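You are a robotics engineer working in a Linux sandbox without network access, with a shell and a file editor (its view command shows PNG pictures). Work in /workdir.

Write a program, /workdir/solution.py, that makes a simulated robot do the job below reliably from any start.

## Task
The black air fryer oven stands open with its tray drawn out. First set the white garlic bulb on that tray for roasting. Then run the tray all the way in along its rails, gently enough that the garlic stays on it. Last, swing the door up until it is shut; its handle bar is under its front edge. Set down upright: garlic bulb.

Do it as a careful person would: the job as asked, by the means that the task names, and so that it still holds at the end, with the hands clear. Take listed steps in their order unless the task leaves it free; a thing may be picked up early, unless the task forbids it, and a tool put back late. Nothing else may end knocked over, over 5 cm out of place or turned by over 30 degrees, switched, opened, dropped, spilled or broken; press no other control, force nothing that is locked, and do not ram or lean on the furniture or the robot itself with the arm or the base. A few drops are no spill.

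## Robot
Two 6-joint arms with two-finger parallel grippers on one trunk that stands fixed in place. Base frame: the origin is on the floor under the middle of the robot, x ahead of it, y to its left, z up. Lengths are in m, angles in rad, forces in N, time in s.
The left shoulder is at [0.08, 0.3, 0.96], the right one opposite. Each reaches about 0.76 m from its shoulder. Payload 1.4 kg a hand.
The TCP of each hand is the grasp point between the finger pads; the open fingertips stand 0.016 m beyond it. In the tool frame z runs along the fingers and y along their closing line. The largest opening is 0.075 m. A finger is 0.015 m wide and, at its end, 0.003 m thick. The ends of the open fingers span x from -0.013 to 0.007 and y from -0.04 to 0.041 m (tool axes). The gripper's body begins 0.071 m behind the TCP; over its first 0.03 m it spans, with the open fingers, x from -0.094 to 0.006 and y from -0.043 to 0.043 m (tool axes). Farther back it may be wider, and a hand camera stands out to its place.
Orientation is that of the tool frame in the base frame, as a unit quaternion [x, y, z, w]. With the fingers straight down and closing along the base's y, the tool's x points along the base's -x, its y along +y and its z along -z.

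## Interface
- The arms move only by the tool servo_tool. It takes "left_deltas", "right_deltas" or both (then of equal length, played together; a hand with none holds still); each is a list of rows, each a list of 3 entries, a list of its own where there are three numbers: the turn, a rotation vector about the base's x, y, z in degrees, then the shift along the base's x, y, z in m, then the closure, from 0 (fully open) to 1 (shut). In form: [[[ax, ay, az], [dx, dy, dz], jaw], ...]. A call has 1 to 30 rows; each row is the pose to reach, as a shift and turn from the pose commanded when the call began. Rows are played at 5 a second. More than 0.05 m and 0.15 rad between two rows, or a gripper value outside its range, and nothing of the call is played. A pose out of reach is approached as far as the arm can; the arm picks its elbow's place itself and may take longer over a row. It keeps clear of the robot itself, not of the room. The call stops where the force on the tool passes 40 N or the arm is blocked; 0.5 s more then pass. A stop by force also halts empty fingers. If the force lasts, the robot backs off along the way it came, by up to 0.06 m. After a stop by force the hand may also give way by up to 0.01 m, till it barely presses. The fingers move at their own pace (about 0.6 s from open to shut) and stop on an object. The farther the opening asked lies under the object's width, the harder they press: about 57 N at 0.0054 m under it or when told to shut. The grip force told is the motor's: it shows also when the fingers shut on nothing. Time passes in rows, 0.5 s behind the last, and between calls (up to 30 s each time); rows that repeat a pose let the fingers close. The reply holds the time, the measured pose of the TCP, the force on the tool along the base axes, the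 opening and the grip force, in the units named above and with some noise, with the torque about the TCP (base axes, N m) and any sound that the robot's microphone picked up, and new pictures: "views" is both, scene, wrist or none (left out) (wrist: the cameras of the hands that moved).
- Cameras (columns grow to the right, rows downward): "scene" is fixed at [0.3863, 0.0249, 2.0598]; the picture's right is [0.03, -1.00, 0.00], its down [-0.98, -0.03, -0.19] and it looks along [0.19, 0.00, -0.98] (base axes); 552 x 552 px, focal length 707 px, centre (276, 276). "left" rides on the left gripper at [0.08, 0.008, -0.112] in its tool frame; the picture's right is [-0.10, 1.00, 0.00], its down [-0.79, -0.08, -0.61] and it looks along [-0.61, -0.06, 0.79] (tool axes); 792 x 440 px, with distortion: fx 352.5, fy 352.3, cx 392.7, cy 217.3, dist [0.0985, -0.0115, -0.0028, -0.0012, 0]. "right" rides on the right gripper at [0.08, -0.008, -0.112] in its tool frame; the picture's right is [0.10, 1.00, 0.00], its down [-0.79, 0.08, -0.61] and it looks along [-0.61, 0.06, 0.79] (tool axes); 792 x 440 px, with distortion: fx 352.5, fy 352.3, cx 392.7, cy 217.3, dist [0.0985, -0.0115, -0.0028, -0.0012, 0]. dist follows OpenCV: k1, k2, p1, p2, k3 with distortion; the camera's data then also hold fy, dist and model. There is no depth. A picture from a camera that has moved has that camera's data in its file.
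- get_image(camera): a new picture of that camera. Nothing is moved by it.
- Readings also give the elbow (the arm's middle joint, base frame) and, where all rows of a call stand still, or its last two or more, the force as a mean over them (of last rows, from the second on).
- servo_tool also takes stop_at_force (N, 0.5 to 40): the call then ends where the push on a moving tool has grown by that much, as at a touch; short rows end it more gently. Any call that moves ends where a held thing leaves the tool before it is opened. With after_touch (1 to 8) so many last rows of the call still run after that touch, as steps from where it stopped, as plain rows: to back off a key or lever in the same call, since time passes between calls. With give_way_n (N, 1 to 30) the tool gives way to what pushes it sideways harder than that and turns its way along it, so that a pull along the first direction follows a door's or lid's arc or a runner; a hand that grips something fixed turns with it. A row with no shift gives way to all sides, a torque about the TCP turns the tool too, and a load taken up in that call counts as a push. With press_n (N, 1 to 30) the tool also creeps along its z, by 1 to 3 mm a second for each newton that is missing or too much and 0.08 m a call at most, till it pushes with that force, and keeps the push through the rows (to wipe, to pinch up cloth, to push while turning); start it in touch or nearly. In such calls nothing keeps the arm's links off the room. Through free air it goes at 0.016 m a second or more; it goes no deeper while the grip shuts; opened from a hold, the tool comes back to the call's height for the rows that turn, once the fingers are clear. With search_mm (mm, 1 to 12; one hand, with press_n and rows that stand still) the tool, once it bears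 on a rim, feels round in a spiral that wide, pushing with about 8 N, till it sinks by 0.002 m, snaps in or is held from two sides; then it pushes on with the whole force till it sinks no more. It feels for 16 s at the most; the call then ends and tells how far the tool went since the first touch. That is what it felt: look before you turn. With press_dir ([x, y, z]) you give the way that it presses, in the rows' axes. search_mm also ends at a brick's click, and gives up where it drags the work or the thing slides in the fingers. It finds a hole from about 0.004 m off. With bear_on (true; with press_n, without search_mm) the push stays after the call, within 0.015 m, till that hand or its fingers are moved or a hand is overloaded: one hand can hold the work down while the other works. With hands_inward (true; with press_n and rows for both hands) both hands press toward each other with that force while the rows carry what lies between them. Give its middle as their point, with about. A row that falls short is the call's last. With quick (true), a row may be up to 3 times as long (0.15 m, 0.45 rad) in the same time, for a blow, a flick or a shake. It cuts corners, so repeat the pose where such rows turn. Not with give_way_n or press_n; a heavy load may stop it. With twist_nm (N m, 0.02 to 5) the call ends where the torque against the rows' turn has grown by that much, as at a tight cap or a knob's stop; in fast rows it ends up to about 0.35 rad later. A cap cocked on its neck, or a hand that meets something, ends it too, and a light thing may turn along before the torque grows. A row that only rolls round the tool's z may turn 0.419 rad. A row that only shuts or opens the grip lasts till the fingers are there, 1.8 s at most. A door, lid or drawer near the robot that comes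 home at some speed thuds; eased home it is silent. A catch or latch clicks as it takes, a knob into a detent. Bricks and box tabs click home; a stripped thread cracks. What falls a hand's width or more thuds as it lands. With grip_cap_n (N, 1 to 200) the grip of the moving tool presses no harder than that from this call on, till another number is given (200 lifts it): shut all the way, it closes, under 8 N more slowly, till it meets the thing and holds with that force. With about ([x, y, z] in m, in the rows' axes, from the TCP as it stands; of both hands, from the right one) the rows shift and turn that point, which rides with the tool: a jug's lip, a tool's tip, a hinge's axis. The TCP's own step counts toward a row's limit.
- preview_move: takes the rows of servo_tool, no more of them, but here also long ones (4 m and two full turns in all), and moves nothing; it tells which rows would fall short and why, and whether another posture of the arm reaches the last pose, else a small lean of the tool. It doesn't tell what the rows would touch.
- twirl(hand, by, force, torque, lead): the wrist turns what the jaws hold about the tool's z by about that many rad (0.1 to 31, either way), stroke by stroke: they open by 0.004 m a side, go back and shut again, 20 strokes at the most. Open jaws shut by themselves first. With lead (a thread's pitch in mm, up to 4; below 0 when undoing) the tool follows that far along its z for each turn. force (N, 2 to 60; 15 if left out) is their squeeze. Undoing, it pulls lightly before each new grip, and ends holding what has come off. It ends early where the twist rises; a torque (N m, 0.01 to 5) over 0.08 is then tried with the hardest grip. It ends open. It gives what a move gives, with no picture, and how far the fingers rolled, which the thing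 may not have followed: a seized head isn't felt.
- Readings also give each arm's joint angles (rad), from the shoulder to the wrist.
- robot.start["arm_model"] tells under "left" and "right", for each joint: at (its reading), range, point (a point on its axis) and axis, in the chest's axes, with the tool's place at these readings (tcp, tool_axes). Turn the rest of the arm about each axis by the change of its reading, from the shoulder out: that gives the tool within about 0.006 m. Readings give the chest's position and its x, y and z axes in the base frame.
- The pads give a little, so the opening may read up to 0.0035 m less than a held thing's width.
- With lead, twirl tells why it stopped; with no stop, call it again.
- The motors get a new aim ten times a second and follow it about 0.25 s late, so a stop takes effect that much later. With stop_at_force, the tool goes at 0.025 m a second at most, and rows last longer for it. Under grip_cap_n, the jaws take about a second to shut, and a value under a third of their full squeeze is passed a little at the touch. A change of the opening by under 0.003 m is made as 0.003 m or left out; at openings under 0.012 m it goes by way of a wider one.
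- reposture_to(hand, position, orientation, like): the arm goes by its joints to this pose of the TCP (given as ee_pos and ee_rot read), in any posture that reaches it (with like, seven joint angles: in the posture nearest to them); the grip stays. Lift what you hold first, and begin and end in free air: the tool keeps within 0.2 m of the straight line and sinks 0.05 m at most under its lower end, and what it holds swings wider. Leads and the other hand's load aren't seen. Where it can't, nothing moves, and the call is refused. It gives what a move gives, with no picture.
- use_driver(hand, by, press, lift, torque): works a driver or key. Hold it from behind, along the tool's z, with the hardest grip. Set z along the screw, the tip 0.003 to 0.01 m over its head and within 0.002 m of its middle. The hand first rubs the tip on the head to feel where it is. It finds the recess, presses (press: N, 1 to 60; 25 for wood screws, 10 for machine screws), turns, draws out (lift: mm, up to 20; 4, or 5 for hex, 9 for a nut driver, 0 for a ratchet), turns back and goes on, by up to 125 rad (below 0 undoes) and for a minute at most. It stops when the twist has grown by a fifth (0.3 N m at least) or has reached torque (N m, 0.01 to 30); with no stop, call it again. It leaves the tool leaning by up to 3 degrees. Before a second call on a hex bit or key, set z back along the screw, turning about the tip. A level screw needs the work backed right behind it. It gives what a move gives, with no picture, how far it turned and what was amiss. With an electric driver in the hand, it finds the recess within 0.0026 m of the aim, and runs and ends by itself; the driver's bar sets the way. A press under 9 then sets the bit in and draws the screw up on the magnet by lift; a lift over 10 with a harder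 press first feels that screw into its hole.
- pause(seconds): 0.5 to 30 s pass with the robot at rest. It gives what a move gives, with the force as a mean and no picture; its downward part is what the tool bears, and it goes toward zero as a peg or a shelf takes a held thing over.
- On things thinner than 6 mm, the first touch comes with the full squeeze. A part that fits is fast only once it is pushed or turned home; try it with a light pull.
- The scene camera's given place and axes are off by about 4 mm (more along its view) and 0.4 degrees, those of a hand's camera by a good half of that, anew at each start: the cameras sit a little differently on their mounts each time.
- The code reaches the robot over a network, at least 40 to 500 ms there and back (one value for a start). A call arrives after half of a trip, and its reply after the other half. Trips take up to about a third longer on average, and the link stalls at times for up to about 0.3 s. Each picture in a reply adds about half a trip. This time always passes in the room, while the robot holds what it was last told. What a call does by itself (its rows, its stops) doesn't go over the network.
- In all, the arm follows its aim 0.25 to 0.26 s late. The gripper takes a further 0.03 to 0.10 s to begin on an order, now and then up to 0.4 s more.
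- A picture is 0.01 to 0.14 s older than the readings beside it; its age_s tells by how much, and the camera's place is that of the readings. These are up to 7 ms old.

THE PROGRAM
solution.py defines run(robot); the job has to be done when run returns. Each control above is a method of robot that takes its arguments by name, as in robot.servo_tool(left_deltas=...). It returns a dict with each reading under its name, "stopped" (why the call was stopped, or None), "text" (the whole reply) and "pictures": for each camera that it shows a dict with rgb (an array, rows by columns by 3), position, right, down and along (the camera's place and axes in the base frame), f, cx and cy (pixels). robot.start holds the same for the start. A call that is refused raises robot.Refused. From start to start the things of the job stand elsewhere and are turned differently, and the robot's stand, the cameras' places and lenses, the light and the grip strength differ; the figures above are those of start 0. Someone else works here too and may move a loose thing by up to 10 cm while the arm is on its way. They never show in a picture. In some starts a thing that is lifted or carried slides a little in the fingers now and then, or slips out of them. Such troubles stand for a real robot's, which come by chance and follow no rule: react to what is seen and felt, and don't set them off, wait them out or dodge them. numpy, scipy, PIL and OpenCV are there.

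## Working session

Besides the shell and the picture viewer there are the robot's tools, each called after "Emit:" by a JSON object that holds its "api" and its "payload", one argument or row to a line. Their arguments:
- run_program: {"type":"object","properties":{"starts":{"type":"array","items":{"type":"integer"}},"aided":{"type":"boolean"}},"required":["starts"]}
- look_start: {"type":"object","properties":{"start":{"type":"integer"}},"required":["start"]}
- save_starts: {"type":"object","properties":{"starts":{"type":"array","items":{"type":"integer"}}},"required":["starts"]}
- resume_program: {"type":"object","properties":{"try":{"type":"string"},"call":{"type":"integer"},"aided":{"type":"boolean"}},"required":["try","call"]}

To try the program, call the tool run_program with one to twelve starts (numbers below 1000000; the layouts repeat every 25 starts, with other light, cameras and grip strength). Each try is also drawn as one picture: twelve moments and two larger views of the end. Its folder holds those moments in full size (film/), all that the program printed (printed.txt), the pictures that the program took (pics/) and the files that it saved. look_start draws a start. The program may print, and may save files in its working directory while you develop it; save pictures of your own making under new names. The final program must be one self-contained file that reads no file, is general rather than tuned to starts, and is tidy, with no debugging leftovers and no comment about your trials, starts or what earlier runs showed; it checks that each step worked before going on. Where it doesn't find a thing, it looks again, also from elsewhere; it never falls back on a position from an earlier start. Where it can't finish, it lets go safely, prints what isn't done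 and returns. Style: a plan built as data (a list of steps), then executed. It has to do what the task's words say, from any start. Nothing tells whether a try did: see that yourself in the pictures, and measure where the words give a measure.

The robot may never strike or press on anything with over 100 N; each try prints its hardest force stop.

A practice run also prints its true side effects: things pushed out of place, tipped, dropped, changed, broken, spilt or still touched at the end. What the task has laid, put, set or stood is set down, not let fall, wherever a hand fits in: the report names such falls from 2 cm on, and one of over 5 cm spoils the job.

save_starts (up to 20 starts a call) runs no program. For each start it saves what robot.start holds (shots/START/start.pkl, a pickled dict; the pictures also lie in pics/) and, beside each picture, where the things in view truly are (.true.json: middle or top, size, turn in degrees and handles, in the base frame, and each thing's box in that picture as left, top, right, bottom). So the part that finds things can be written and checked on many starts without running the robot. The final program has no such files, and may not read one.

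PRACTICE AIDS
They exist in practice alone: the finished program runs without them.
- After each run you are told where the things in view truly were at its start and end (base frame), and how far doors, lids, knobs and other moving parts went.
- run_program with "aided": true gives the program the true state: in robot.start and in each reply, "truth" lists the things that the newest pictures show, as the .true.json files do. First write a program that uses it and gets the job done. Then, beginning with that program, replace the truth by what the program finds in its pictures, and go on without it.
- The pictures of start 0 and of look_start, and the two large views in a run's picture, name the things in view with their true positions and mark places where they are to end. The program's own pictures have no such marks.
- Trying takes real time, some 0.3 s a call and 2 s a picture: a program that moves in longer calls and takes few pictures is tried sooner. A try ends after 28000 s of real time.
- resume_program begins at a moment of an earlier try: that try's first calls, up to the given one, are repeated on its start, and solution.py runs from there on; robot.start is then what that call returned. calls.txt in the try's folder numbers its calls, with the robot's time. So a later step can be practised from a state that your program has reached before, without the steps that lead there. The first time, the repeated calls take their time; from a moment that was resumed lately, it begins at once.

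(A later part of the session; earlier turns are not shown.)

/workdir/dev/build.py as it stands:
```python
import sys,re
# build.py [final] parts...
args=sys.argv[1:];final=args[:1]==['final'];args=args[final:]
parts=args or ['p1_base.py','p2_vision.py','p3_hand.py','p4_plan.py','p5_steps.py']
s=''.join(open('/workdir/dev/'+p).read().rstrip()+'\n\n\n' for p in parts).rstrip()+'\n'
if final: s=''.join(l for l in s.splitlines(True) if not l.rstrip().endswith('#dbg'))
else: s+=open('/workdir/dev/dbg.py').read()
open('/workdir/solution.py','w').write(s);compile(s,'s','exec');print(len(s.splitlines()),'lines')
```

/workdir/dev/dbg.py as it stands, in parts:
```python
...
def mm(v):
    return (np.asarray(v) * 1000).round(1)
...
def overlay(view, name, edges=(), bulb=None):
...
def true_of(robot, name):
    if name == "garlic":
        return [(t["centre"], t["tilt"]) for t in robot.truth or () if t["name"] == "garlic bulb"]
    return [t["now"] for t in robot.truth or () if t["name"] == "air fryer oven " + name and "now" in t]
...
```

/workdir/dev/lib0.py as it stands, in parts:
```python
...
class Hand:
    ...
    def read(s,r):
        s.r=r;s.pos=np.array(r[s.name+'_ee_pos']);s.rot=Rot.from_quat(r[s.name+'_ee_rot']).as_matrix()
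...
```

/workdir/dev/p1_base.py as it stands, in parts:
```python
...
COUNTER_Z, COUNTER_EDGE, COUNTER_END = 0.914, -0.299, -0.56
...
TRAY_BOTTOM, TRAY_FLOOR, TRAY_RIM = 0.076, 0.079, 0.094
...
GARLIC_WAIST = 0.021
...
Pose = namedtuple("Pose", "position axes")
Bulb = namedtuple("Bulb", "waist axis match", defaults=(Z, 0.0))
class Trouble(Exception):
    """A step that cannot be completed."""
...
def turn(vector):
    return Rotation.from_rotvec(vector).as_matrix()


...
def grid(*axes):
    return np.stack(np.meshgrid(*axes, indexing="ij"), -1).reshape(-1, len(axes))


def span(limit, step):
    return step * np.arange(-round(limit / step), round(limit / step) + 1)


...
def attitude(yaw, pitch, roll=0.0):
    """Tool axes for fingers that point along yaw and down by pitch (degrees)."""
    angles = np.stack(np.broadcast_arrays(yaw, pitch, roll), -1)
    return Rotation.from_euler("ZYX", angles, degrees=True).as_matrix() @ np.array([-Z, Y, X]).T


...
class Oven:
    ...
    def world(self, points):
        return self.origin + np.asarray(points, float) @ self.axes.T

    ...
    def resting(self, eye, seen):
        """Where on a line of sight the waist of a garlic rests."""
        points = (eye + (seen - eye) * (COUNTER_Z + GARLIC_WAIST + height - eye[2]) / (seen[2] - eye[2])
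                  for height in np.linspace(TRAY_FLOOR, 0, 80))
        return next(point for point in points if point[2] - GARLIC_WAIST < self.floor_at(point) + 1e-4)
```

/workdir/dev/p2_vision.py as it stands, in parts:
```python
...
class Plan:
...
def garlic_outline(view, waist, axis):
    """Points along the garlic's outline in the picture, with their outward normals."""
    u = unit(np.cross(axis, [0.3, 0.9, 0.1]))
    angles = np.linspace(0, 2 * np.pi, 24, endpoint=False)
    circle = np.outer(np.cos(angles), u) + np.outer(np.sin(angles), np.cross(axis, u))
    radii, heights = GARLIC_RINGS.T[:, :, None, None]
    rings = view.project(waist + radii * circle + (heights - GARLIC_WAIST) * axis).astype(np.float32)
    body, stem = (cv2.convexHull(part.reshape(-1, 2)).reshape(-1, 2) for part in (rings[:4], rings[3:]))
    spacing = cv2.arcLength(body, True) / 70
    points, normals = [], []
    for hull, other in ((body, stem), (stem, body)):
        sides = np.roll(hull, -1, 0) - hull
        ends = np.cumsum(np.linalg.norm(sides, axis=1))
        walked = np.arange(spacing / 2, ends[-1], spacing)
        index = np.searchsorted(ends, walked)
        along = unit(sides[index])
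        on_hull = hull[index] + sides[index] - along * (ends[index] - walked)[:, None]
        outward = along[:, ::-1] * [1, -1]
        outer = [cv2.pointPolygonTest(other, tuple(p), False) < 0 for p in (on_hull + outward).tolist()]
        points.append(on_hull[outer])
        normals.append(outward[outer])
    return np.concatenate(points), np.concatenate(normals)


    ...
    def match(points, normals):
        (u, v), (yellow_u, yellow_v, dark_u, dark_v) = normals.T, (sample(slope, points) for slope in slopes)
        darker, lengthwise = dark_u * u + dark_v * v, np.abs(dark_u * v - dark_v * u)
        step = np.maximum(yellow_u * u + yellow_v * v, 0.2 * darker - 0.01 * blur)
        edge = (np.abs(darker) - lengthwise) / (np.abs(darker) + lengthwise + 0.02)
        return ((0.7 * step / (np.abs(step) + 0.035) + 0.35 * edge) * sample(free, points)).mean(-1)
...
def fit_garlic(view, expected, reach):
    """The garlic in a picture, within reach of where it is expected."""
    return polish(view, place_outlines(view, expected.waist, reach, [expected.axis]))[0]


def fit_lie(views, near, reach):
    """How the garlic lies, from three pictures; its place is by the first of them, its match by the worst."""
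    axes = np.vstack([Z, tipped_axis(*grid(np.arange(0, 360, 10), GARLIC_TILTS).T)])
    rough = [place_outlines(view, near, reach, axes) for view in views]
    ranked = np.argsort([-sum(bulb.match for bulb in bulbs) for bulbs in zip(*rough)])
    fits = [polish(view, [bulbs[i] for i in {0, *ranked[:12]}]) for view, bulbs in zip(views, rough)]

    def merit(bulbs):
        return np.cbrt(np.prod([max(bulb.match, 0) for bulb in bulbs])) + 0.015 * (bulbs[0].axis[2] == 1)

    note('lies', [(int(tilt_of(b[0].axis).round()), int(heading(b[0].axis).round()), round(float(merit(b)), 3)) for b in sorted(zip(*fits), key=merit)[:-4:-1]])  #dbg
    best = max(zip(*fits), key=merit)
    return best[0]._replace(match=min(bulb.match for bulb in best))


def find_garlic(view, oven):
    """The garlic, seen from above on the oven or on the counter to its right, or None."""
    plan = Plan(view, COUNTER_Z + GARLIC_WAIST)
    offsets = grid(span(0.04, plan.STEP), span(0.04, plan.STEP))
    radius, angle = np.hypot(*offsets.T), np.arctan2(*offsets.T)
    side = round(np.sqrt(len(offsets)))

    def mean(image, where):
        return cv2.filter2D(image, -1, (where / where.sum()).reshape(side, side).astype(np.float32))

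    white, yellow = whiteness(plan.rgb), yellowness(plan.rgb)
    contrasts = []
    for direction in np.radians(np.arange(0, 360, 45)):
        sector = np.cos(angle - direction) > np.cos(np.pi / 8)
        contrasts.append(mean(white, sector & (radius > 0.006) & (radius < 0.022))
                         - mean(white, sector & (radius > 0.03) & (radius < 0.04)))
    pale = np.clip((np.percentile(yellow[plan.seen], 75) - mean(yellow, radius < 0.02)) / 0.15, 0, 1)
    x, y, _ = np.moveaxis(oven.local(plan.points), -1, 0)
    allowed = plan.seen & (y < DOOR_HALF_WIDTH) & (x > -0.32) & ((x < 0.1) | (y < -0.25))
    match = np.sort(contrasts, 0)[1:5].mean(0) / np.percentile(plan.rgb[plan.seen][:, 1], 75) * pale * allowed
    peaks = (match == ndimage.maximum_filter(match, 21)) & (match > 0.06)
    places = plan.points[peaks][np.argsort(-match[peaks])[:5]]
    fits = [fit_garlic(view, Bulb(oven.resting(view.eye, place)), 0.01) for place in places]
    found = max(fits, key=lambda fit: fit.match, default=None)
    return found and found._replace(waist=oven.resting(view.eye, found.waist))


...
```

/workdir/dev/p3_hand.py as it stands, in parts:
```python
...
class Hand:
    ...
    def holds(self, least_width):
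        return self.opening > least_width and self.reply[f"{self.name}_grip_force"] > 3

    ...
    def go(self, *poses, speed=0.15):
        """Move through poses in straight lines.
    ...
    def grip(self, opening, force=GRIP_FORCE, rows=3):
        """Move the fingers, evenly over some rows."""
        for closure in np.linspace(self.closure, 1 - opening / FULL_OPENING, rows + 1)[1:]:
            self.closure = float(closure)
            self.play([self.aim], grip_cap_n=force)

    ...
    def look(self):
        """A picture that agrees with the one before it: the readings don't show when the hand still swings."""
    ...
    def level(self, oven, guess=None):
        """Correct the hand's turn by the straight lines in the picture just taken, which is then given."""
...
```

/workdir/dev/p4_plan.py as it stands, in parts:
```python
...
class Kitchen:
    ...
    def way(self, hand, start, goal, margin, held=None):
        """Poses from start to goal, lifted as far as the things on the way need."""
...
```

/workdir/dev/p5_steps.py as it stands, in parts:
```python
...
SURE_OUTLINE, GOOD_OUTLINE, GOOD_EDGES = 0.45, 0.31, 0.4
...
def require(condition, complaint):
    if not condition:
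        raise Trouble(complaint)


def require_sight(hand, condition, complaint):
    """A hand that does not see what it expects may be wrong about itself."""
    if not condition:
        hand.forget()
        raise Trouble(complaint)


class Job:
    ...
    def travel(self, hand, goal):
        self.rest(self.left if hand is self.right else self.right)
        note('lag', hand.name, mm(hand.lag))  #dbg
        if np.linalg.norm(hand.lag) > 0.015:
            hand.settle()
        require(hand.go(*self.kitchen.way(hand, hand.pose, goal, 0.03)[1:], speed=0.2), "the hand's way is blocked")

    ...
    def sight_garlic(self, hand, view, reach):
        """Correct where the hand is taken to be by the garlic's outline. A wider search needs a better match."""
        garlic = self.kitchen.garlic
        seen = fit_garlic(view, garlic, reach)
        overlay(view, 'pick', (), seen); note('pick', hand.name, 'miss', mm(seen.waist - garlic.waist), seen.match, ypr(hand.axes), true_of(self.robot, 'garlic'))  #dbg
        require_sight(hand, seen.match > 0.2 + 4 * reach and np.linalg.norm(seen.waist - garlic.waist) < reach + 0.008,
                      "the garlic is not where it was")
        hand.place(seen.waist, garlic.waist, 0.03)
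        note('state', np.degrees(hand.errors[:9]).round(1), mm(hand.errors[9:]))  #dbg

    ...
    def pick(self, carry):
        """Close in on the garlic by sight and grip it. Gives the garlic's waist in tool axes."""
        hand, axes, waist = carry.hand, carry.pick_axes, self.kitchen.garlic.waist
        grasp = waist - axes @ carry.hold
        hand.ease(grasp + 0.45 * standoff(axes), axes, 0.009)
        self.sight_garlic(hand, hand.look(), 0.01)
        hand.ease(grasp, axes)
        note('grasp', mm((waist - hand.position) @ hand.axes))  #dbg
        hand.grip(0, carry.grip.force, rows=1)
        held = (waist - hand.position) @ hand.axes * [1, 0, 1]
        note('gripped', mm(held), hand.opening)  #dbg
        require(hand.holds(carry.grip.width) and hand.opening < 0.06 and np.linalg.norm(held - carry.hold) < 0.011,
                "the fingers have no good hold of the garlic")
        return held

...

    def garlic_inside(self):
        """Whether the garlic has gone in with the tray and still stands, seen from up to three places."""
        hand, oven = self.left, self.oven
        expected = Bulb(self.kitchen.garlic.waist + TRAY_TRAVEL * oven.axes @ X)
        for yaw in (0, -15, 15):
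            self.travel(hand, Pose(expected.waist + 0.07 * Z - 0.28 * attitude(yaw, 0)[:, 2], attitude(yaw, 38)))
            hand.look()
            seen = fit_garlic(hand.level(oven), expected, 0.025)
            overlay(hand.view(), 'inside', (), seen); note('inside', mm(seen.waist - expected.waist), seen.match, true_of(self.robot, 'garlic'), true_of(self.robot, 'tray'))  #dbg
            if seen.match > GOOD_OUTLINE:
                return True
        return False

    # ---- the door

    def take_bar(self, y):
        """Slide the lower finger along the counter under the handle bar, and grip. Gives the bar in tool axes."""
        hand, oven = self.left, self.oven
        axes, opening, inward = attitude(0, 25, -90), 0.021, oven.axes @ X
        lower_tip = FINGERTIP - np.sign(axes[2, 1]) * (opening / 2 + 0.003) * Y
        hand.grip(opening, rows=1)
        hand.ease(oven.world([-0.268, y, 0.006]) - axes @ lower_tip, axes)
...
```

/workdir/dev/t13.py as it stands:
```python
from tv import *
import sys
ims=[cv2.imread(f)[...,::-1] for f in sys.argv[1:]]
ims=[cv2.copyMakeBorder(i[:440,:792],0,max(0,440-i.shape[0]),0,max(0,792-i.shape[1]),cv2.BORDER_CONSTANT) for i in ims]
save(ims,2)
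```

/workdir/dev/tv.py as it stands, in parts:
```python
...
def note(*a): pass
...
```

View /workdir/pics/z.png

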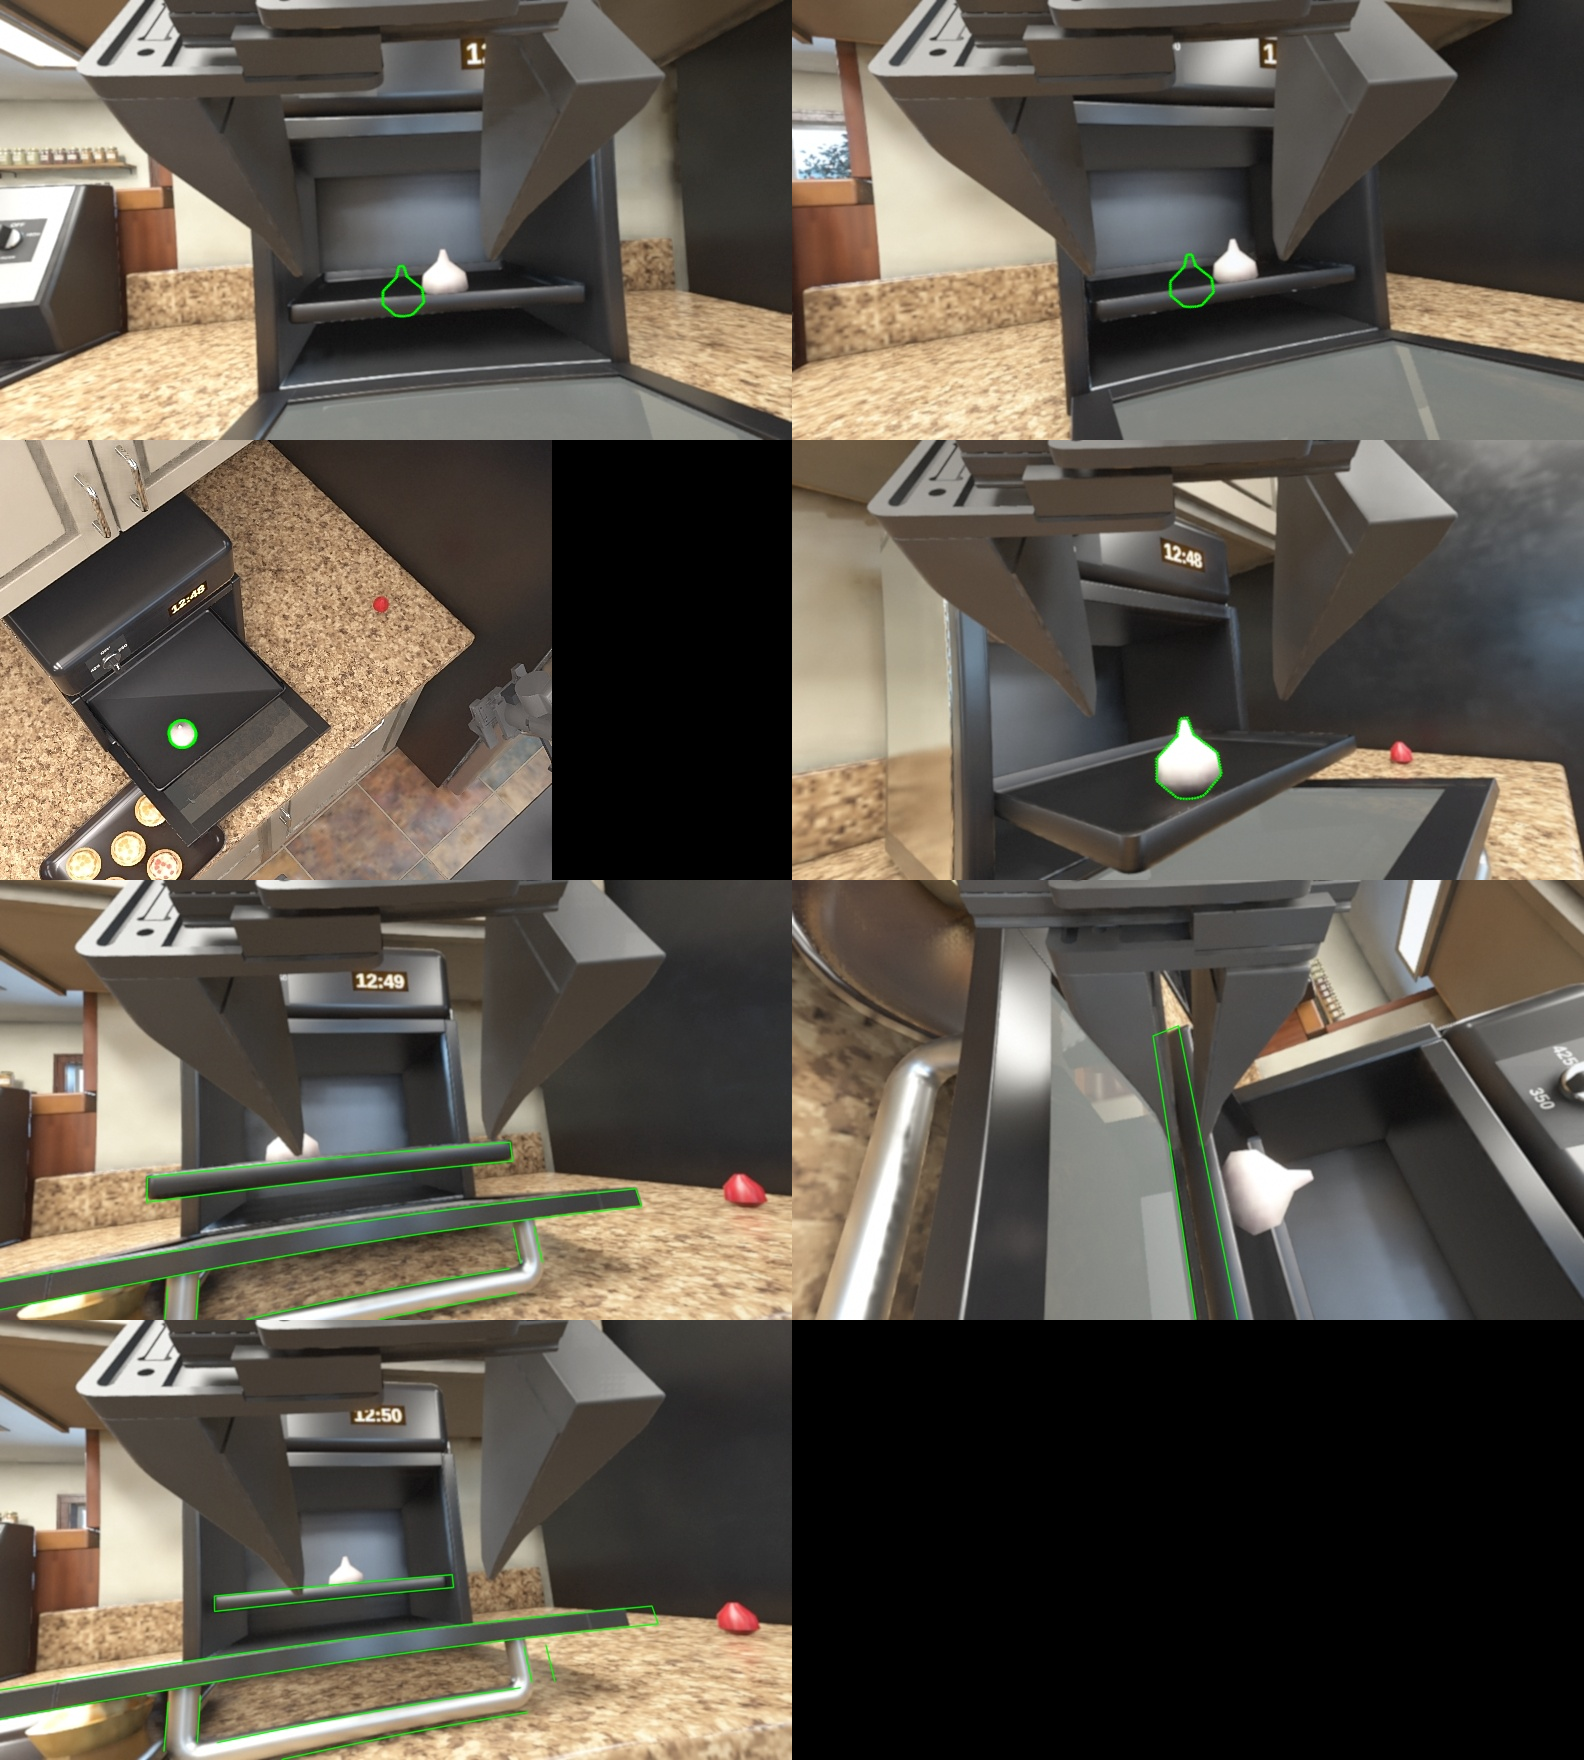

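```bash
cd /workdir/dev; grep -v -E 'agree|state' ../runs/031_start64/notes.txt | sed -n '/^\[3\] survey/,/^\[35\] inspect/p' | grep -v 'n1 d\[0. 0. 0.\] j0.00' | cut -c1-150; echo; grep -v -E 'agree|state' ../runs/031_start69/notes.txt | sed -n '/^\[18\] inspect/,/^\[43\]/p' | grep -v 'n1 d\[0. 0. 0.\] j0.00'| cut -c1-150;  R=../runs/031_start64; python3 t13.py $R/ov_009_pick.jpg $R/ov_024_lie0.jpg $R/ov_024_lie1.jpg $R/ov_024_lie2.jpg $R/ov_027_pick.jpg $R/ov_035_lie1.jpg
```

```text
[3] survey (array([776. , 176.8, 914. ]), np.float64(0.0)) [ 597.  -252.3  935. ] 0.674 []
[3] carry right 0.014 0.014 [ 5.1 42.   0. ] [-2.  0.  5.] [-209. -270.   21.] [22.2 42.  -0. ] 0.0
[3] lag right [-0.3  1.   0.9]
    c4 r t12.0 n14 d[188.   19.7 -26.2] j0.00 -> [ 513.8 -259.  1002.4] F[-4.5, 0.9, -2.1] w0.075 g0.1  
[6] rough [80.5 28.8  9. ] 0.538
[6] level right doubt 2.588 miss [-3.9  1.4  1.5]
[6] pick right miss [26.4 19.   7.5] 0.358 [ 2.9 44.3 -5. ] []
[6] carry! right 0.014 0.014 [ 5.1 42.   0. ] [-2.  0.  5.] [-209. -270.   21.] [22.2 42.  -0. ] 0.0
    c7 r t17.1 n7 d[ 58.3  18.8 -20.6] j0.00 -> [ 572.7 -243.   983.1] F[-8.8, -3.0, -2.0] w0.075 g0.1  
[9] pick right miss [ 8.9  5.  -4.5] 0.307 [ 4.9 41.4 -0.7] []
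    c10 r t20.8 n6 d[ 38.6  10.3 -31.6] j0.00 -> [ 610.6 -233.8  952.7] F[-6.1, -1.5, -0.9] w0.075 g0.1  
    c11 r t21.6 n1 d[ 7.4  2.3 -4.4] j0.00 -> [ 618.4 -230.9  947.6] F[-6.8, -1.6, -2.4] w0.075 g0.0  
[11] grasp [-2.3 -0.6  4.2]
    c12 r t27.1 n1 d[0. 0. 0.] j1.00 -> [ 622.3 -229.7  950.6] F[-4.6, -0.9, -0.8] w0.0002 g0.2  
[12] gripped [ 2.6 -0.   3.1] 0.0
    c13 r t28.1 n1 d[0. 0. 0.] j0.67 -> [ 622.3 -229.6  950.7] F[-5.6, -1.3, -0.3] w0.0252 g0.0  
    c14 r t29.1 n1 d[0. 0. 0.] j0.33 -> [ 622.4 -229.6  950.6] F[-4.4, -0.8, 0.5] w0.0502 g0.0  
    c16 r t32.2 n7 d[-52.6  -6.3  49.1] j0.00 -> [ 573.5 -234.9  993.8] F[5.2, 0.2, -0.1] w0.075 g0.1  
[16] TROUBLE the fingers have no good hold of the garlic
    c17 r t35.7 n14 d[-214.2  -21.6   41.5] j0.00 -> [ 359.2 -255.6 1040.6] F[3.1, 1.3, 3.0] w0.075 g0.1  
[18] survey (array([776. , 176.8, 914. ]), np.float64(0.0)) [ 668.9 -219.8  935. ] 0.693 []
[18] lag right [-3.7 -0.5 -2.7]
    c19 r t40.4 n14 d[231.7 127.7 -34.3] j0.00 -> [ 586.2 -130.2 1008. ] F[-9.6, -6.1, -4.9] w0.075 g0.1  
[21] rough [-33.  -26.   -7.6] 0.64
[21] level right doubt 2.0 miss [-0.5  0.1 -0. ]
[21] lag right [ 1.   1.9 -4.6]
    c22 r t46.0 n14 d[   0.8 -100.     2.8] j0.00 -> [ 587.8 -226.2  999.3] F[3.7, 1.7, 0.2] w0.075 g0.0  
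[24] rough [-30.6 -31.2  -4.3] 0.594
[24] level right doubt 2.0 miss [ 0.3  0.1 -0.3]
[24] lies [(124, -20, 0.516), (124, 0, 0.492), (108, -10, 0.444)]
[24] inspect right [-32, 15] 124.0 -20.0 0.438 []
[24] carry right 0.014 -0.016 [-16.4  38.    0. ] [-2.  0.  5.] [-229.  -370.    23.6] [36.4 40.   0. ] 125.996
[24] lag right [ 0.1 -1.9  6.9]
    c25 r t60.5 n14 d[27.3 54.   5.1] j0.00 -> [ 614.  -175.6 1015.2] F[-1.6, -0.5, -0.3] w0.075 g0.1  
[27] rough [-18.3 -33.7 -17. ] 0.439
[27] level right doubt 2.0 miss [-0.  -0.  -0.2]
[27] pick right miss [-22.  -11.2  15.4] 0.175 [-15.9  37.7   0.2] []
[27] TROUBLE the garlic is not where it was
    c28 r t66.2 n14 d[-285.2 -104.8   18.6] j0.00 -> [ 333.4 -277.6 1032.6] F[2.0, 1.5, 1.8] w0.075 g0.0  
[29] survey (array([776. , 176.8, 914. ]), np.float64(0.0)) [ 668.9 -219.9  935. ] 0.69 []
[29] lag right [-3.  -1.  -2.1]
    c30 r t71.1 n15 d[231.3 140.8 -35. ] j0.00 -> [ 561.4 -139.4  997.6] F[-7.4, -4.8, -3.6] w0.075 g0.2  
[32] rough [-6.  -4.4 -2.6] 0.574
[32] level right doubt 2.755 miss [-4.7  2.3  2.9]
[32] lag right [-0.1  1.  -2.7]
    c33 r t76.7 n14 d[   0.9 -113.7    5.3] j0.00 -> [ 563.  -249.9  995.2] F[10.0, 1.7, 2.1] w0.075 g0.0  
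[35] rough [ 1.  -3.4  1.1] 0.594
[35] level right doubt 2.0 miss [ 0.5  0.5 -1.3]
[35] lies [(0, 0, 0.659), (60, 170, 0.548), (124, -10, 0.545)]
[35] inspect right [-40, 15] 0.0 0.0 0.598 []

[18] inspect right [-25, 22] 0.0 0.0 0.582 []
[18] carry right 0.005 -0.005 [14.6 32.   0. ] [ 6.  0. 11.] [-209. -270.   21.] [21.6 32.  -0. ] 0.0
[18] lag right [ 0.6 -0.3  3.8]
    c19 r t52.5 n14 d[13.3 17.8  6.3] j0.00 -> [ 660.5 -244.2 1007.1] F[3.9, -0.1, 1.0] w0.0749 g0.1  
[21] rough [8.5 7.  0. ] 0.57
[21] level right doubt 2.0 miss [ 0.1  0.  -0. ]
[21] pick right miss [11.5  8.3 -0.5] 0.564 [14.9 33.3  0.2] []
[21] carry! right 0.012 -0.002 [14.6 26.   0. ] [29.  0. 21.] [ -67.9 -364.8   21. ] [ 9.2 26.   0. ] 0.0
    c22 r t57.6 n5 d[44.3 16.9  0. ] j0.00 -> [ 701.5 -227.5 1018.1] F[-10.3, -1.5, -3.4] w0.0749 g0.0  
    c23 r t58.8 n2 d[ 8.8  3.2 -9. ] j0.00 -> [ 710.9 -224.  1008.2] F[-10.0, -1.0, -2.2] w0.0749 g0.2  
[25] pick right miss [-6.9 -2.2 -0.4] 0.517 [14.3 24.9 -0.4] []
    c26 r t62.6 n4 d[ 26.    6.1 -20.5] j0.00 -> [ 738.7 -218.2  992.4] F[-15.8, -2.8, -2.6] w0.0749 g0.2  
    c27 r t63.5 n1 d[ 4.8  2.1 -7.8] j0.00 -> [ 743.4 -215.9  984.3] F[-10.0, -1.8, -1.6] w0.0749 g0.1  
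[27] grasp [28.7  0.  20.6]
    c28 r t68.5 n1 d[0. 0. 0.] j1.00 -> [ 747.3 -214.8  991. ] F[9.3, 0.3, 2.2] w0.0061 g3.8  
[28] gripped [36.8 -0.  18.9] 0.006
    c29 r t69.6 n1 d[0. 0. 0.] j0.67 -> [ 749.  -213.9  992.8] F[1.0, 0.3, 2.3] w0.025 g0.0  
    c30 r t70.8 n1 d[0. 0. 0.] j0.33 -> [ 747.8 -214.3  990.6] F[2.9, 0.5, 1.3] w0.0499 g0.1  
    c32 r t74.1 n7 d[-57.8 -15.8  45.3] j0.00 -> [ 687.5 -228.9 1014. ] F[7.3, 0.6, 1.1] w0.0749 g0.1  
[32] TROUBLE the fingers have no good hold of the garlic
    c33 r t77.7 n14 d[-352.1  -46.3    6.9] j0.00 -> [ 337.9 -275.4 1033.1] F[3.2, -0.1, 1.3] w0.0749 g0.2  
[34] survey (array([770.8, 168.9, 914. ]), np.float64(0.0)) [ 746.8 -221.1  935. ] 0.67 []
[34] lag right [-3.4 -1.4 -3. ]
    c35 r t83.0 n15 d[290.  115.7 -17.7] j0.00 -> [ 624.  -162.1 1016.9] F[-1.9, -2.2, -0.6] w0.0749 g0.1  
[37] rough [ 0.6 -3.2 -1.5] 0.608
[37] level right doubt 2.0 miss [-0.2 -0.   0.4]
[37] lag right [ 0.3  1.2 -4.3]
    c38 r t89.1 n14 d[ 25.6 -96.9  -0.2] j0.00 -> [ 648.2 -257.1 1016.6] F[-7.3, -0.2, -2.6] w0.0749 g0.0  
[40] rough [ 0.8 -2.3 -3.3] 0.577
[40] level right doubt 2.0 miss [ 0.2 -0.3 -0.1]
[40] lies [(0, 0, 0.633), (124, 10, 0.528), (124, 0, 0.527)]
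[40] inspect right [-25, 22] 0.0 0.0 0.581 []
[40] carry right 0.014 -0.002 [14.5 26.   0. ] [29.  0. 21.] [ -67.3 -365.    21. ] [ 9.2 26.   0. ] 0.0
[40] lag right [ 1.9 -0.5 -4.5]
    c41 r t103.8 n14 d[13.7 19.8 25.1] j0.00 -> [ 663.9 -239.8 1028.4] F[4.6, 0.2, 0.7] w0.0749 g0.1  
[43] rough [-0.5 -0.2  0.7] 0.561
```

View /workdir/pics/z.png

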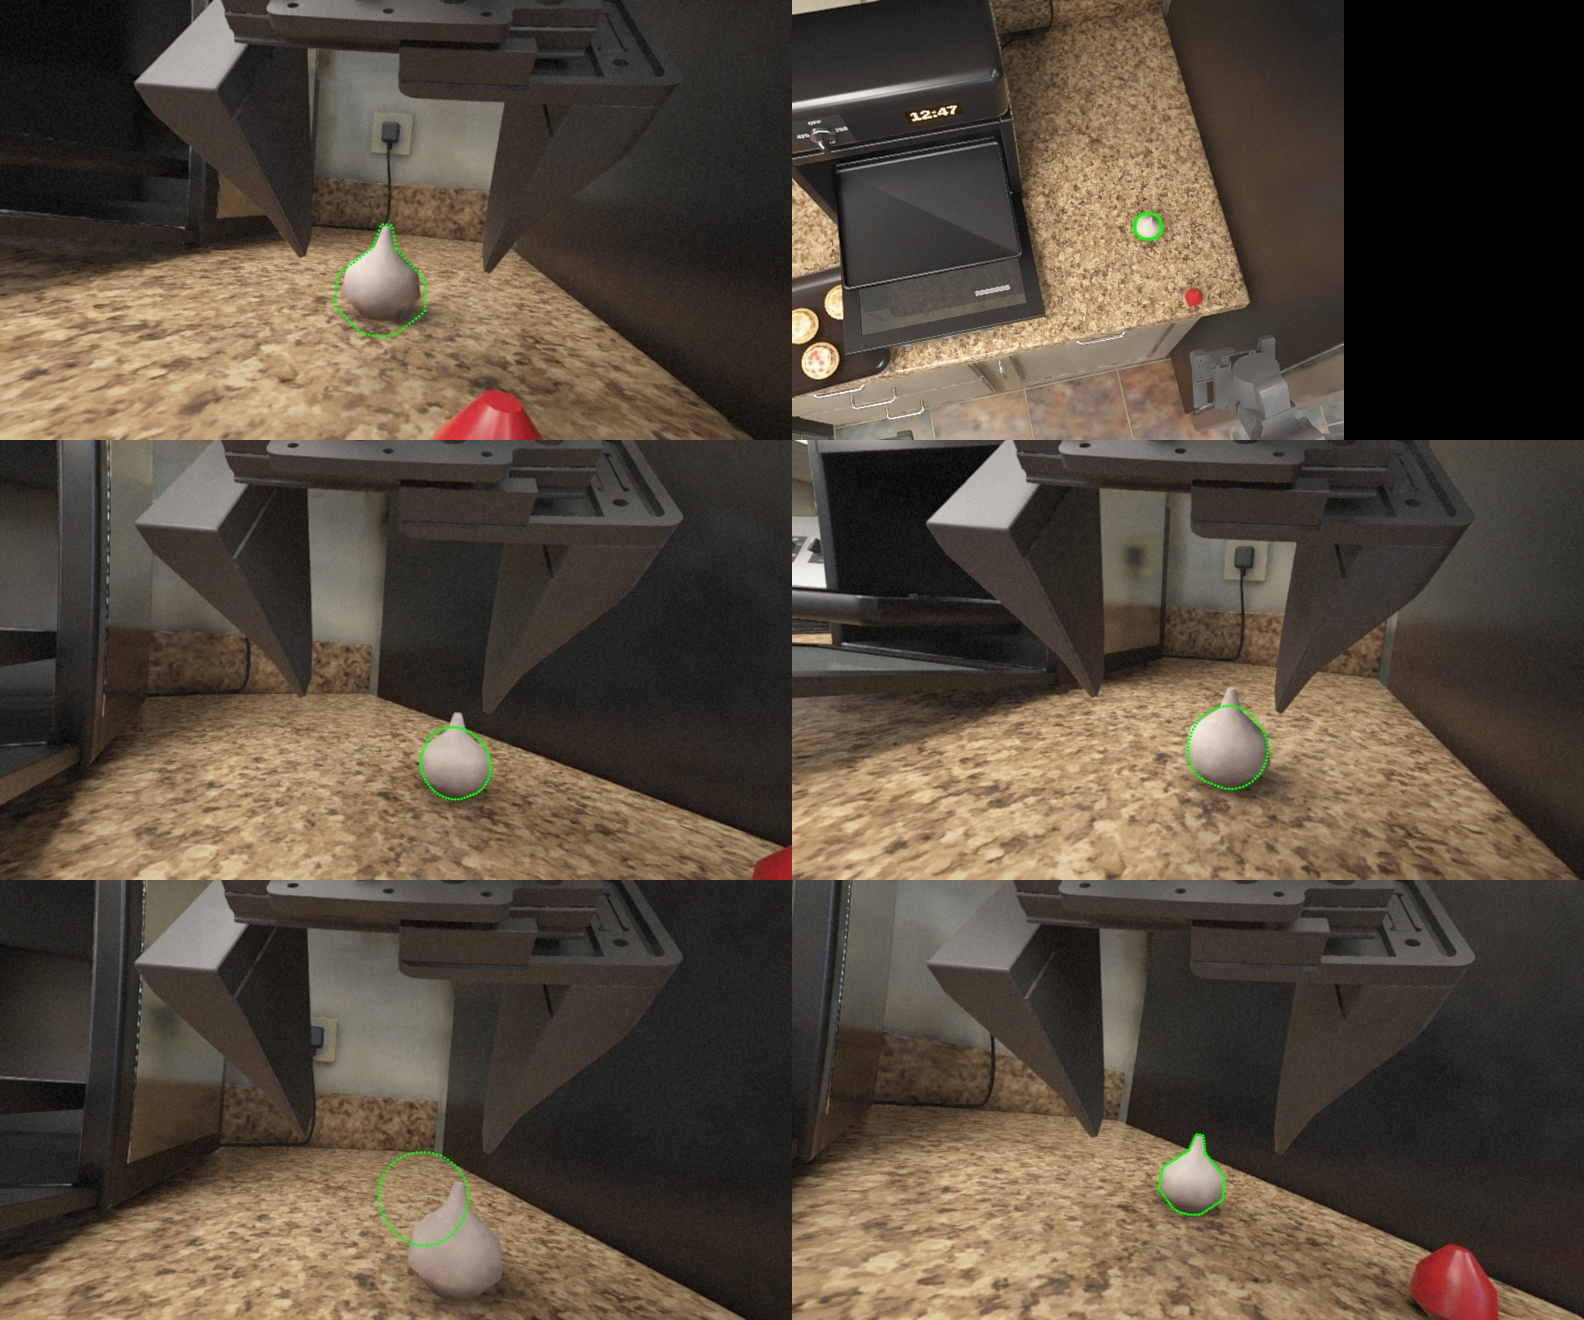

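```bash
cd /workdir/dev; python3 - <<'E'
s=open('p2_vision.py').read()
s=s.replace("index = np.searchsorted(ends, walked)","index = np.searchsorted(ends[:-1], walked)")
s=s.replace('''def fit_lie(views''','''def best_fit(bulbs):
    return max(bulbs, key=lambda bulb: bulb.match, default=None)


def fit_lie(views''')
s=s.replace('''    fits = [fit_garlic(view, Bulb(oven.resting(view.eye, place)), 0.01) for place in places]
    found = max(fits, key=lambda fit: fit.match, default=None)
''','''    found = best_fit(fit_garlic(view, Bulb(oven.resting(view.eye, place)), 0.01) for place in places)
''')
open('p2_vision.py','w').write(s)
s=open('p5_steps.py').read()
s=s.replace('''        """Correct where the hand is taken to be by the garlic's outline. A wider search needs a better match."""
        garlic = self.kitchen.garlic
        seen = fit_garlic(view, garlic, reach)
''','''        """Correct where the hand is taken to be by the garlic's outline, if that fits best within reach."""
        garlic = self.kitchen.garlic
        seen = best_fit(fit_garlic(view, garlic, search) for search in (reach, 0.05))
''')
s=s.replace('''        require(hand.holds(carry.grip.width) and hand.opening < 0.06 and np.linalg.norm(held - carry.hold) < 0.011,
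                "the fingers have no good hold of the garlic")
''','''        require_sight(hand, hand.holds(carry.grip.width) and hand.opening < 0.06, "the fingers missed the garlic")
        require(np.linalg.norm(held - carry.hold) < 0.011, "the fingers have no good hold of the garlic")
''')
a=s.index('    def garlic_inside');b=s.index('    # ---- the door')
s=s[:a]+'''    def garlic_inside(self):
        """Whether the garlic has gone in with the tray and stands on it, seen from up to three places."""
        hand, oven = self.left, self.oven
        places = [oven.on_tray(back, y, TRAY_FLOOR + GARLIC_WAIST) for back, y in grid([0.06, 0.16], span(0.12, 0.04))]
        for yaw in (0, -15, 15):
            self.travel(hand, Pose(oven.on_tray(0.06, 0, 0.17) - 0.28 * attitude(yaw, 0)[:, 2], attitude(yaw, 38)))
            hand.look()
            view = hand.level(oven)
            seen = best_fit(fit_garlic(view, Bulb(place), 0.025) for place in places)
            overlay(view, 'inside', (), seen); note('inside', mm(seen.waist - self.kitchen.garlic.waist - 0.17 * X), seen.match, true_of(self.robot, 'garlic'), true_of(self.robot, 'tray'))  #dbg
            if seen.match > GOOD_OUTLINE:
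                return True
        return False

'''+s[b:]
open('p5_steps.py','w').write(s)
E
cat > e9.py <<'E'
# experiment: the garlic is let go of over the door / tilted on the tray once, to try the recovery
_set_down = Job.set_down
def set_down(self, carry, held):
    on_tray = carry.goal.waist[2] > COUNTER_Z + 0.08
    if hasattr(self, 'spoilt') or not on_tray:
        return _set_down(self, carry, held)
    self.spoilt = True
    hand = carry.hand
    mode = MODES[int(abs(self.robot.start['left_ee_pos'][0]) * 1e4) % len(MODES)]
    where, roll = mode
    axes = carry.put_axes @ turn(np.radians(roll) * Z)
    goal = Pose(self.oven.world(where) - axes @ held, axes)
    here = Pose(hand.position + 0.025 * Z, hand.axes)
    hand.go(*self.kitchen.way(hand, here, goal, 0.02, held), goal, speed=0.12)
    note('DROP', mode)
    raise Trouble('experiment')
Job.set_down = set_down
E
cat e9.py > e9a.py; echo "MODES=[((-0.2,-0.14,0.135),0),((-0.205,-0.11,0.135),50)]" >> e9a.py
python3 build.py p1_base.py p2_vision.py p3_hand.py p4_plan.py p5_steps.py e9a.py
```

```text
1430 lines
```

Emit:
{"api": "run_program", "payload": {
  "starts": [54,57,61,58],
  "aided": true
}}

```text
start 54: the program ran to its end; ended at 269 s after 121 calls; force stops 0; side effects: none; picture: runs/032_start54/film.png
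truly, at the start (base frame, m): garlic bulb middle [0.578, -0.167, 0.943], turned 118.0 degrees; air fryer oven tray top [0.745, 0.17, 0.993], turned -90.0 degrees; air fryer oven tray middle [0.745, 0.17, 0.993], slid to 0.17 (shut 0.0, open 0.17); air fryer oven door middle [0.642, 0.17, 0.948], turned to 81.8 degrees (shut 0.0, open 88.0); fruit tartlet middle [0.53, 0.4, 0.933]; snack tray middle [0.585, 0.43, 0.925], turned -176.0 degrees; hulled strawberry middle [0.708, -0.28, 0.932], turned -180.0 degrees; fruit tartlet middle [0.6, 0.43, 0.933]; fruit tartlet middle [0.63, 0.351, 0.932]; can drawer middle [0.744, -0.11, 0.746], slid to 0.0 (shut 0.0, open 0.432)
truly, at the end (base frame, m): air fryer oven door middle [0.769, 0.17, 1.066], turned to 0.0 degrees (shut 0.0, open 88.0); fruit tartlet middle [0.53, 0.4, 0.933]; snack tray middle [0.585, 0.43, 0.925], turned -176.0 degrees; fruit tartlet middle [0.63, 0.35, 0.933]; fruit tartlet middle [0.6, 0.43, 0.933]; hulled strawberry middle [0.708, -0.28, 0.932], turned -180.0 degrees
truly, parts that move: air fryer oven tray slides from 0 (shut) to 170 (open) mm: 170 at the start, -0 to 170 on the way, 0 at the end; air fryer oven door turns from 0 (shut) to 88 (open) degrees: 81.8 at the start, -0 to 81.9 on the way, 0 at the end; can drawer slides from 0 (shut) to 432 (open) mm: 0 at the start, 0 to 0 on the way, 0 at the end; air fryer oven dial turns from 0 (shut) to 270 (open) degrees: 0 at the start, 0 to 0 on the way, 0 at the end; utensil top drawer slides from 0 (shut) to 432 (open) mm: 0 at the start, 0 to 0 on the way, 0 at the end
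Trying to set the garlic upright on the tray: experiment.
Trying to set the garlic upright on the tray: the garlic is not where it was.
Done.

start 57: the program ran to its end; ended at 369 s after 189 calls; force stops 0; side effects: none; picture: runs/032_start57/film.png
truly, at the start (base frame, m): garlic bulb middle [0.62, -0.114, 0.943], turned -53.0 degrees; air fryer oven tray top [0.745, 0.12, 0.993], turned -90.0 degrees; air fryer oven tray middle [0.745, 0.12, 0.993], slid to 0.17 (shut 0.0, open 0.17); air fryer oven door middle [0.642, 0.12, 0.948], turned to 81.8 degrees (shut 0.0, open 88.0); fruit tartlet middle [0.53, 0.35, 0.933]; hulled strawberry middle [0.66, -0.33, 0.932], turned -180.0 degrees; fruit tartlet middle [0.55, 0.45, 0.933]; snack tray middle [0.585, 0.38, 0.925], turned -176.0 degrees; fruit tartlet middle [0.6, 0.38, 0.933]; fruit tartlet middle [0.63, 0.301, 0.932]; fruit tartlet middle [0.63, 0.46, 0.933]; can drawer middle [0.744, -0.16, 0.746], slid to 0.0 (shut 0.0, open 0.432)
truly, at the end (base frame, m): air fryer oven door middle [0.769, 0.12, 1.066], turned to 0.0 degrees (shut 0.0, open 88.0); fruit tartlet middle [0.53, 0.35, 0.933]; snack tray middle [0.585, 0.38, 0.925], turned -176.0 degrees; fruit tartlet middle [0.55, 0.45, 0.933]; fruit tartlet middle [0.6, 0.38, 0.933]; fruit tartlet middle [0.63, 0.3, 0.933]; hulled strawberry middle [0.66, -0.33, 0.932], turned -180.0 degrees; fruit tartlet middle [0.63, 0.46, 0.933]
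truly, parts that move: air fryer oven tray slides from 0 (shut) to 170 (open) mm: 170 at the start, -0 to 170 on the way, 0.1 at the end; air fryer oven door turns from 0 (shut) to 88 (open) degrees: 81.8 at the start, -0 to 81.9 on the way, 0 at the end; can drawer slides from 0 (shut) to 432 (open) mm: 0 at the start, 0 to 0 on the way, 0 at the end; air fryer oven dial turns from 0 (shut) to 270 (open) degrees: 0 at the start, 0 to 0 on the way, 0 at the end; utensil top drawer slides from 0 (shut) to 432 (open) mm: 0 at the start, 0 to 0 on the way, 0 at the end
Trying to set the garlic upright on the tray: experiment.
Done.

start 61: the program ran to its end; ended at 492 s after 222 calls; force stops 0; side effects: none; picture: runs/032_start61/film.png
truly, at the start (base frame, m): garlic bulb middle [0.62, -0.141, 0.943], turned -139.0 degrees; air fryer oven tray top [0.695, 0.12, 0.993], turned -90.0 degrees; air fryer oven tray middle [0.695, 0.12, 0.993], slid to 0.17 (shut 0.0, open 0.17); air fryer oven door middle [0.592, 0.12, 0.948], turned to 81.8 degrees (shut 0.0, open 88.0); fruit tartlet middle [0.48, 0.35, 0.933]; hulled strawberry middle [0.511, -0.33, 0.932], turned -180.0 degrees; snack tray middle [0.535, 0.38, 0.925], turned -176.0 degrees; fruit tartlet middle [0.5, 0.45, 0.933]; fruit tartlet middle [0.55, 0.38, 0.933]; fruit tartlet middle [0.58, 0.301, 0.932]; fruit tartlet middle [0.58, 0.46, 0.933]; utensil top drawer middle [0.694, 0.377, 0.743], slid to 0.0 (shut 0.0, open 0.432); can drawer middle [0.694, -0.16, 0.746], slid to 0.0 (shut 0.0, open 0.432)
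truly, at the end (base frame, m): air fryer oven door middle [0.719, 0.12, 1.066], turned to 0.0 degrees (shut 0.0, open 88.0); fruit tartlet middle [0.48, 0.35, 0.933]; hulled strawberry middle [0.511, -0.33, 0.932], turned -180.0 degrees; snack tray middle [0.535, 0.38, 0.925], turned -176.0 degrees; fruit tartlet middle [0.5, 0.45, 0.933]; fruit tartlet middle [0.55, 0.38, 0.933]; fruit tartlet middle [0.58, 0.3, 0.933]; fruit tartlet middle [0.58, 0.46, 0.933]
truly, parts that move: air fryer oven tray slides from 0 (shut) to 170 (open) mm: 170 at the start, -0 to 170 on the way, 0 at the end; air fryer oven door turns from 0 (shut) to 88 (open) degrees: 81.8 at the start, -0 to 81.9 on the way, 0 at the end; utensil top drawer slides from 0 (shut) to 432 (open) mm: 0 at the start, 0 to 0 on the way, 0 at the end; can drawer slides from 0 (shut) to 432 (open) mm: 0 at the start, 0 to 0 on the way, 0 at the end; air fryer oven dial turns from 0 (shut) to 270 (open) degrees: 0 at the start, 0 to 0 on the way, 0 at the end
Trying to set the garlic upright on the tray: the garlic slipped from the fingers.
Trying to set the garlic upright on the tray: experiment.
Done.

start 58: the program ran to its end; ended at 496 s after 225 calls; force stops 0; side effects: none; picture: runs/032_start58/film.png
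truly, at the start (base frame, m): garlic bulb middle [0.654, -0.155, 0.943], turned 156.0 degrees; air fryer oven tray top [0.745, 0.17, 0.993], turned -90.0 degrees; air fryer oven tray middle [0.745, 0.17, 0.993], slid to 0.17 (shut 0.0, open 0.17); air fryer oven door middle [0.642, 0.17, 0.948], turned to 81.8 degrees (shut 0.0, open 88.0); hulled strawberry middle [0.512, -0.28, 0.932], turned -180.0 degrees; fruit tartlet middle [0.53, 0.4, 0.933]; snack tray middle [0.585, 0.43, 0.925], turned -176.0 degrees; fruit tartlet middle [0.55, 0.5, 0.933]; fruit tartlet middle [0.6, 0.43, 0.933]; fruit tartlet middle [0.63, 0.351, 0.932]; fruit tartlet middle [0.63, 0.51, 0.933]; can drawer middle [0.744, -0.11, 0.746], slid to 0.0 (shut 0.0, open 0.432)
truly, at the end (base frame, m): air fryer oven door middle [0.769, 0.17, 1.066], turned to 0.0 degrees (shut 0.0, open 88.0); hulled strawberry middle [0.512, -0.28, 0.932], turned -180.0 degrees; fruit tartlet middle [0.53, 0.4, 0.933]; snack tray middle [0.585, 0.43, 0.925], turned -176.0 degrees; fruit tartlet middle [0.63, 0.35, 0.933]; fruit tartlet middle [0.6, 0.43, 0.933]; fruit tartlet middle [0.55, 0.5, 0.933]; fruit tartlet middle [0.63, 0.51, 0.933]
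truly, parts that move: air fryer oven tray slides from 0 (shut) to 170 (open) mm: 170 at the start, -0 to 170 on the way, 0 at the end; air fryer oven door turns from 0 (shut) to 88 (open) degrees: 81.8 at the start, -0 to 81.9 on the way, 0 at the end; can drawer slides from 0 (shut) to 432 (open) mm: 0 at the start, 0 to 0 on the way, 0 at the end; air fryer oven dial turns from 0 (shut) to 270 (open) degrees: 0 at the start, 0 to 0 on the way, 0 at the end; utensil top drawer slides from 0 (shut) to 432 (open) mm: 0 at the start, 0 to 0 on the way, 0 at the end
Trying to set the garlic upright on the tray: experiment.
Done.
```

```bash
cd /workdir/dev; for s in 54 57 61 58; do echo == $s; grep -E 'DROP|carry!|SETTLE|TROUBLE|inspect|inside' ../runs/032_start$s/notes.txt | grep -v '^    c' | sed -n '/DROP/,$p' | cut -c1-150 | head -24; done
```

```text
== 54
[15] DROP ((-0.205, -0.11, 0.135), 50)
[19] TROUBLE experiment
[27] inspect right [-35, 52] 0.0 0.0 0.107 [([0.521, -0.084, 0.943], 0)]
[27] TROUBLE the garlic is not where it was
[35] inspect right [-22, 65] 0.0 0.0 0.357 [([0.521, -0.084, 0.943], 0)]
[39] carry! left 0.014 0.02 [-0. 34.  0.] [-2.  0.  5.] [-83.  50. 100.] [-7.1 34.  -0. ] 0.0
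[68] inspect left [-39, 24] 0.0 0.0 0.607 [([0.696, 0.217, 1.023], 0)]
[90] inside [11.2 -0.4 -1.9] 0.592 [([0.866, 0.217, 1.023], 0)] [0.0]
== 57
[40] DROP ((-0.205, -0.11, 0.135), 50)
[44] TROUBLE experiment
[52] inspect left [-68, 19] 76.0 0.0 0.447 [([0.598, 0.018, 0.985], 68)]
[55] carry! left 0.012 -0.008 [12. 34.  0.] [-2.  0.  5.] [-229.  -290.    26.2] [-52.4  34.   -0. ] 76.0
[81] inspect right [-39, 48] 60.0 -50.0 0.563 [([0.545, -0.162, 0.94], 60)]
[84] carry! right 0.014 0.01 [-47.8  58.    0. ] [-2.  0.  5.] [-229.  -270.    21.5] [16.9  0.   0. ] 2.723
[109] carry! left 0.013 0.02 [-18.9  32.    0. ] [-2.  0.  5.] [-68.  50. 100.] [-11.7  32.    0. ] 0.0
[136] inspect left [-44, 19] 0.0 0.0 0.583 [([0.704, 0.162, 1.023], 0)]
[159] inside [19.4  3.5 -5. ] 0.591 [([0.873, 0.162, 1.023], 0)] [0.0001]
== 61
[64] DROP ((-0.2, -0.14, 0.135), 0)
[68] TROUBLE experiment
[76] inspect left [-77, 10] 124.0 30.0 0.481 [([0.56, 0.019, 0.976], 110)]
[80] carry! right 0.011 -0.008 [ 0.2 42.  -0. ] [-2.  0.  5.] [-229.  -350.    27.2] [81. 54.  0.] 134.15
[112] inspect right [-40, 23] 108.0 120.0 0.546 [([0.497, -0.235, 0.932], 105)]
[115] carry! right 0.014 0.01 [-60.6  50.  180. ] [-2.  0.  5.] [-229.  -290.    21.1] [16.4 22.  -0. ] 0.608
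[138] carry! left 0.014 0.022 [-46.4  32.    0. ] [-2.  0.  5.] [-53.  -0. 100.] [-16.  32.   0.] 0.0
[167] inspect left [-47, 16] 0.0 0.0 0.584 [([0.678, 0.12, 1.023], 0)]
[190] inside [ 6.6  1.  -1.5] 0.566 [([0.848, 0.12, 1.023], 0)] [0.0]
== 58
[44] DROP ((-0.205, -0.11, 0.135), 50)
[48] TROUBLE experiment
[56] inspect left [-59, 28] 124.0 70.0 0.459 [([0.608, 0.115, 0.975], 126)]
[59] carry! left 0.007 -0.02 [-3.4 24.   0. ] [-2.  0.  5.] [-229.  -310.    23.8] [-2.5 24.   0. ] 124.0
[83] inspect right [-38, 41] 108.0 40.0 0.561 [([0.553, -0.137, 0.932], 105)]
[86] carry! right 0.014 -0.003 [-6.1 54.   0. ] [-2.  0.  5.] [-229. -350.   25.] [77.6 54.   0. ] 108.0
[114] inspect right [-35, 29] 108.0 120.0 0.57 [([0.535, -0.18, 0.932], 105)]
[117] carry! right 0.014 0.008 [-62.9  50.  180. ] [-2.  0.  5.] [-229.  -290.    21.5] [20.1 22.   0. ] 2.739
[144] carry! left 0.014 0.021 [-40.6  34.   -0. ] [-2.  0.  5.] [-83.  50. 100.] [-7.5 34.   0. ] 0.0
[172] inspect left [-39, 24] 0.0 0.0 0.5 [([0.69, 0.214, 1.023], 0)]
[194] inside [-12.7  -5.6   1.3] 0.567 [([0.858, 0.214, 1.023], 0)] [0.0]
```

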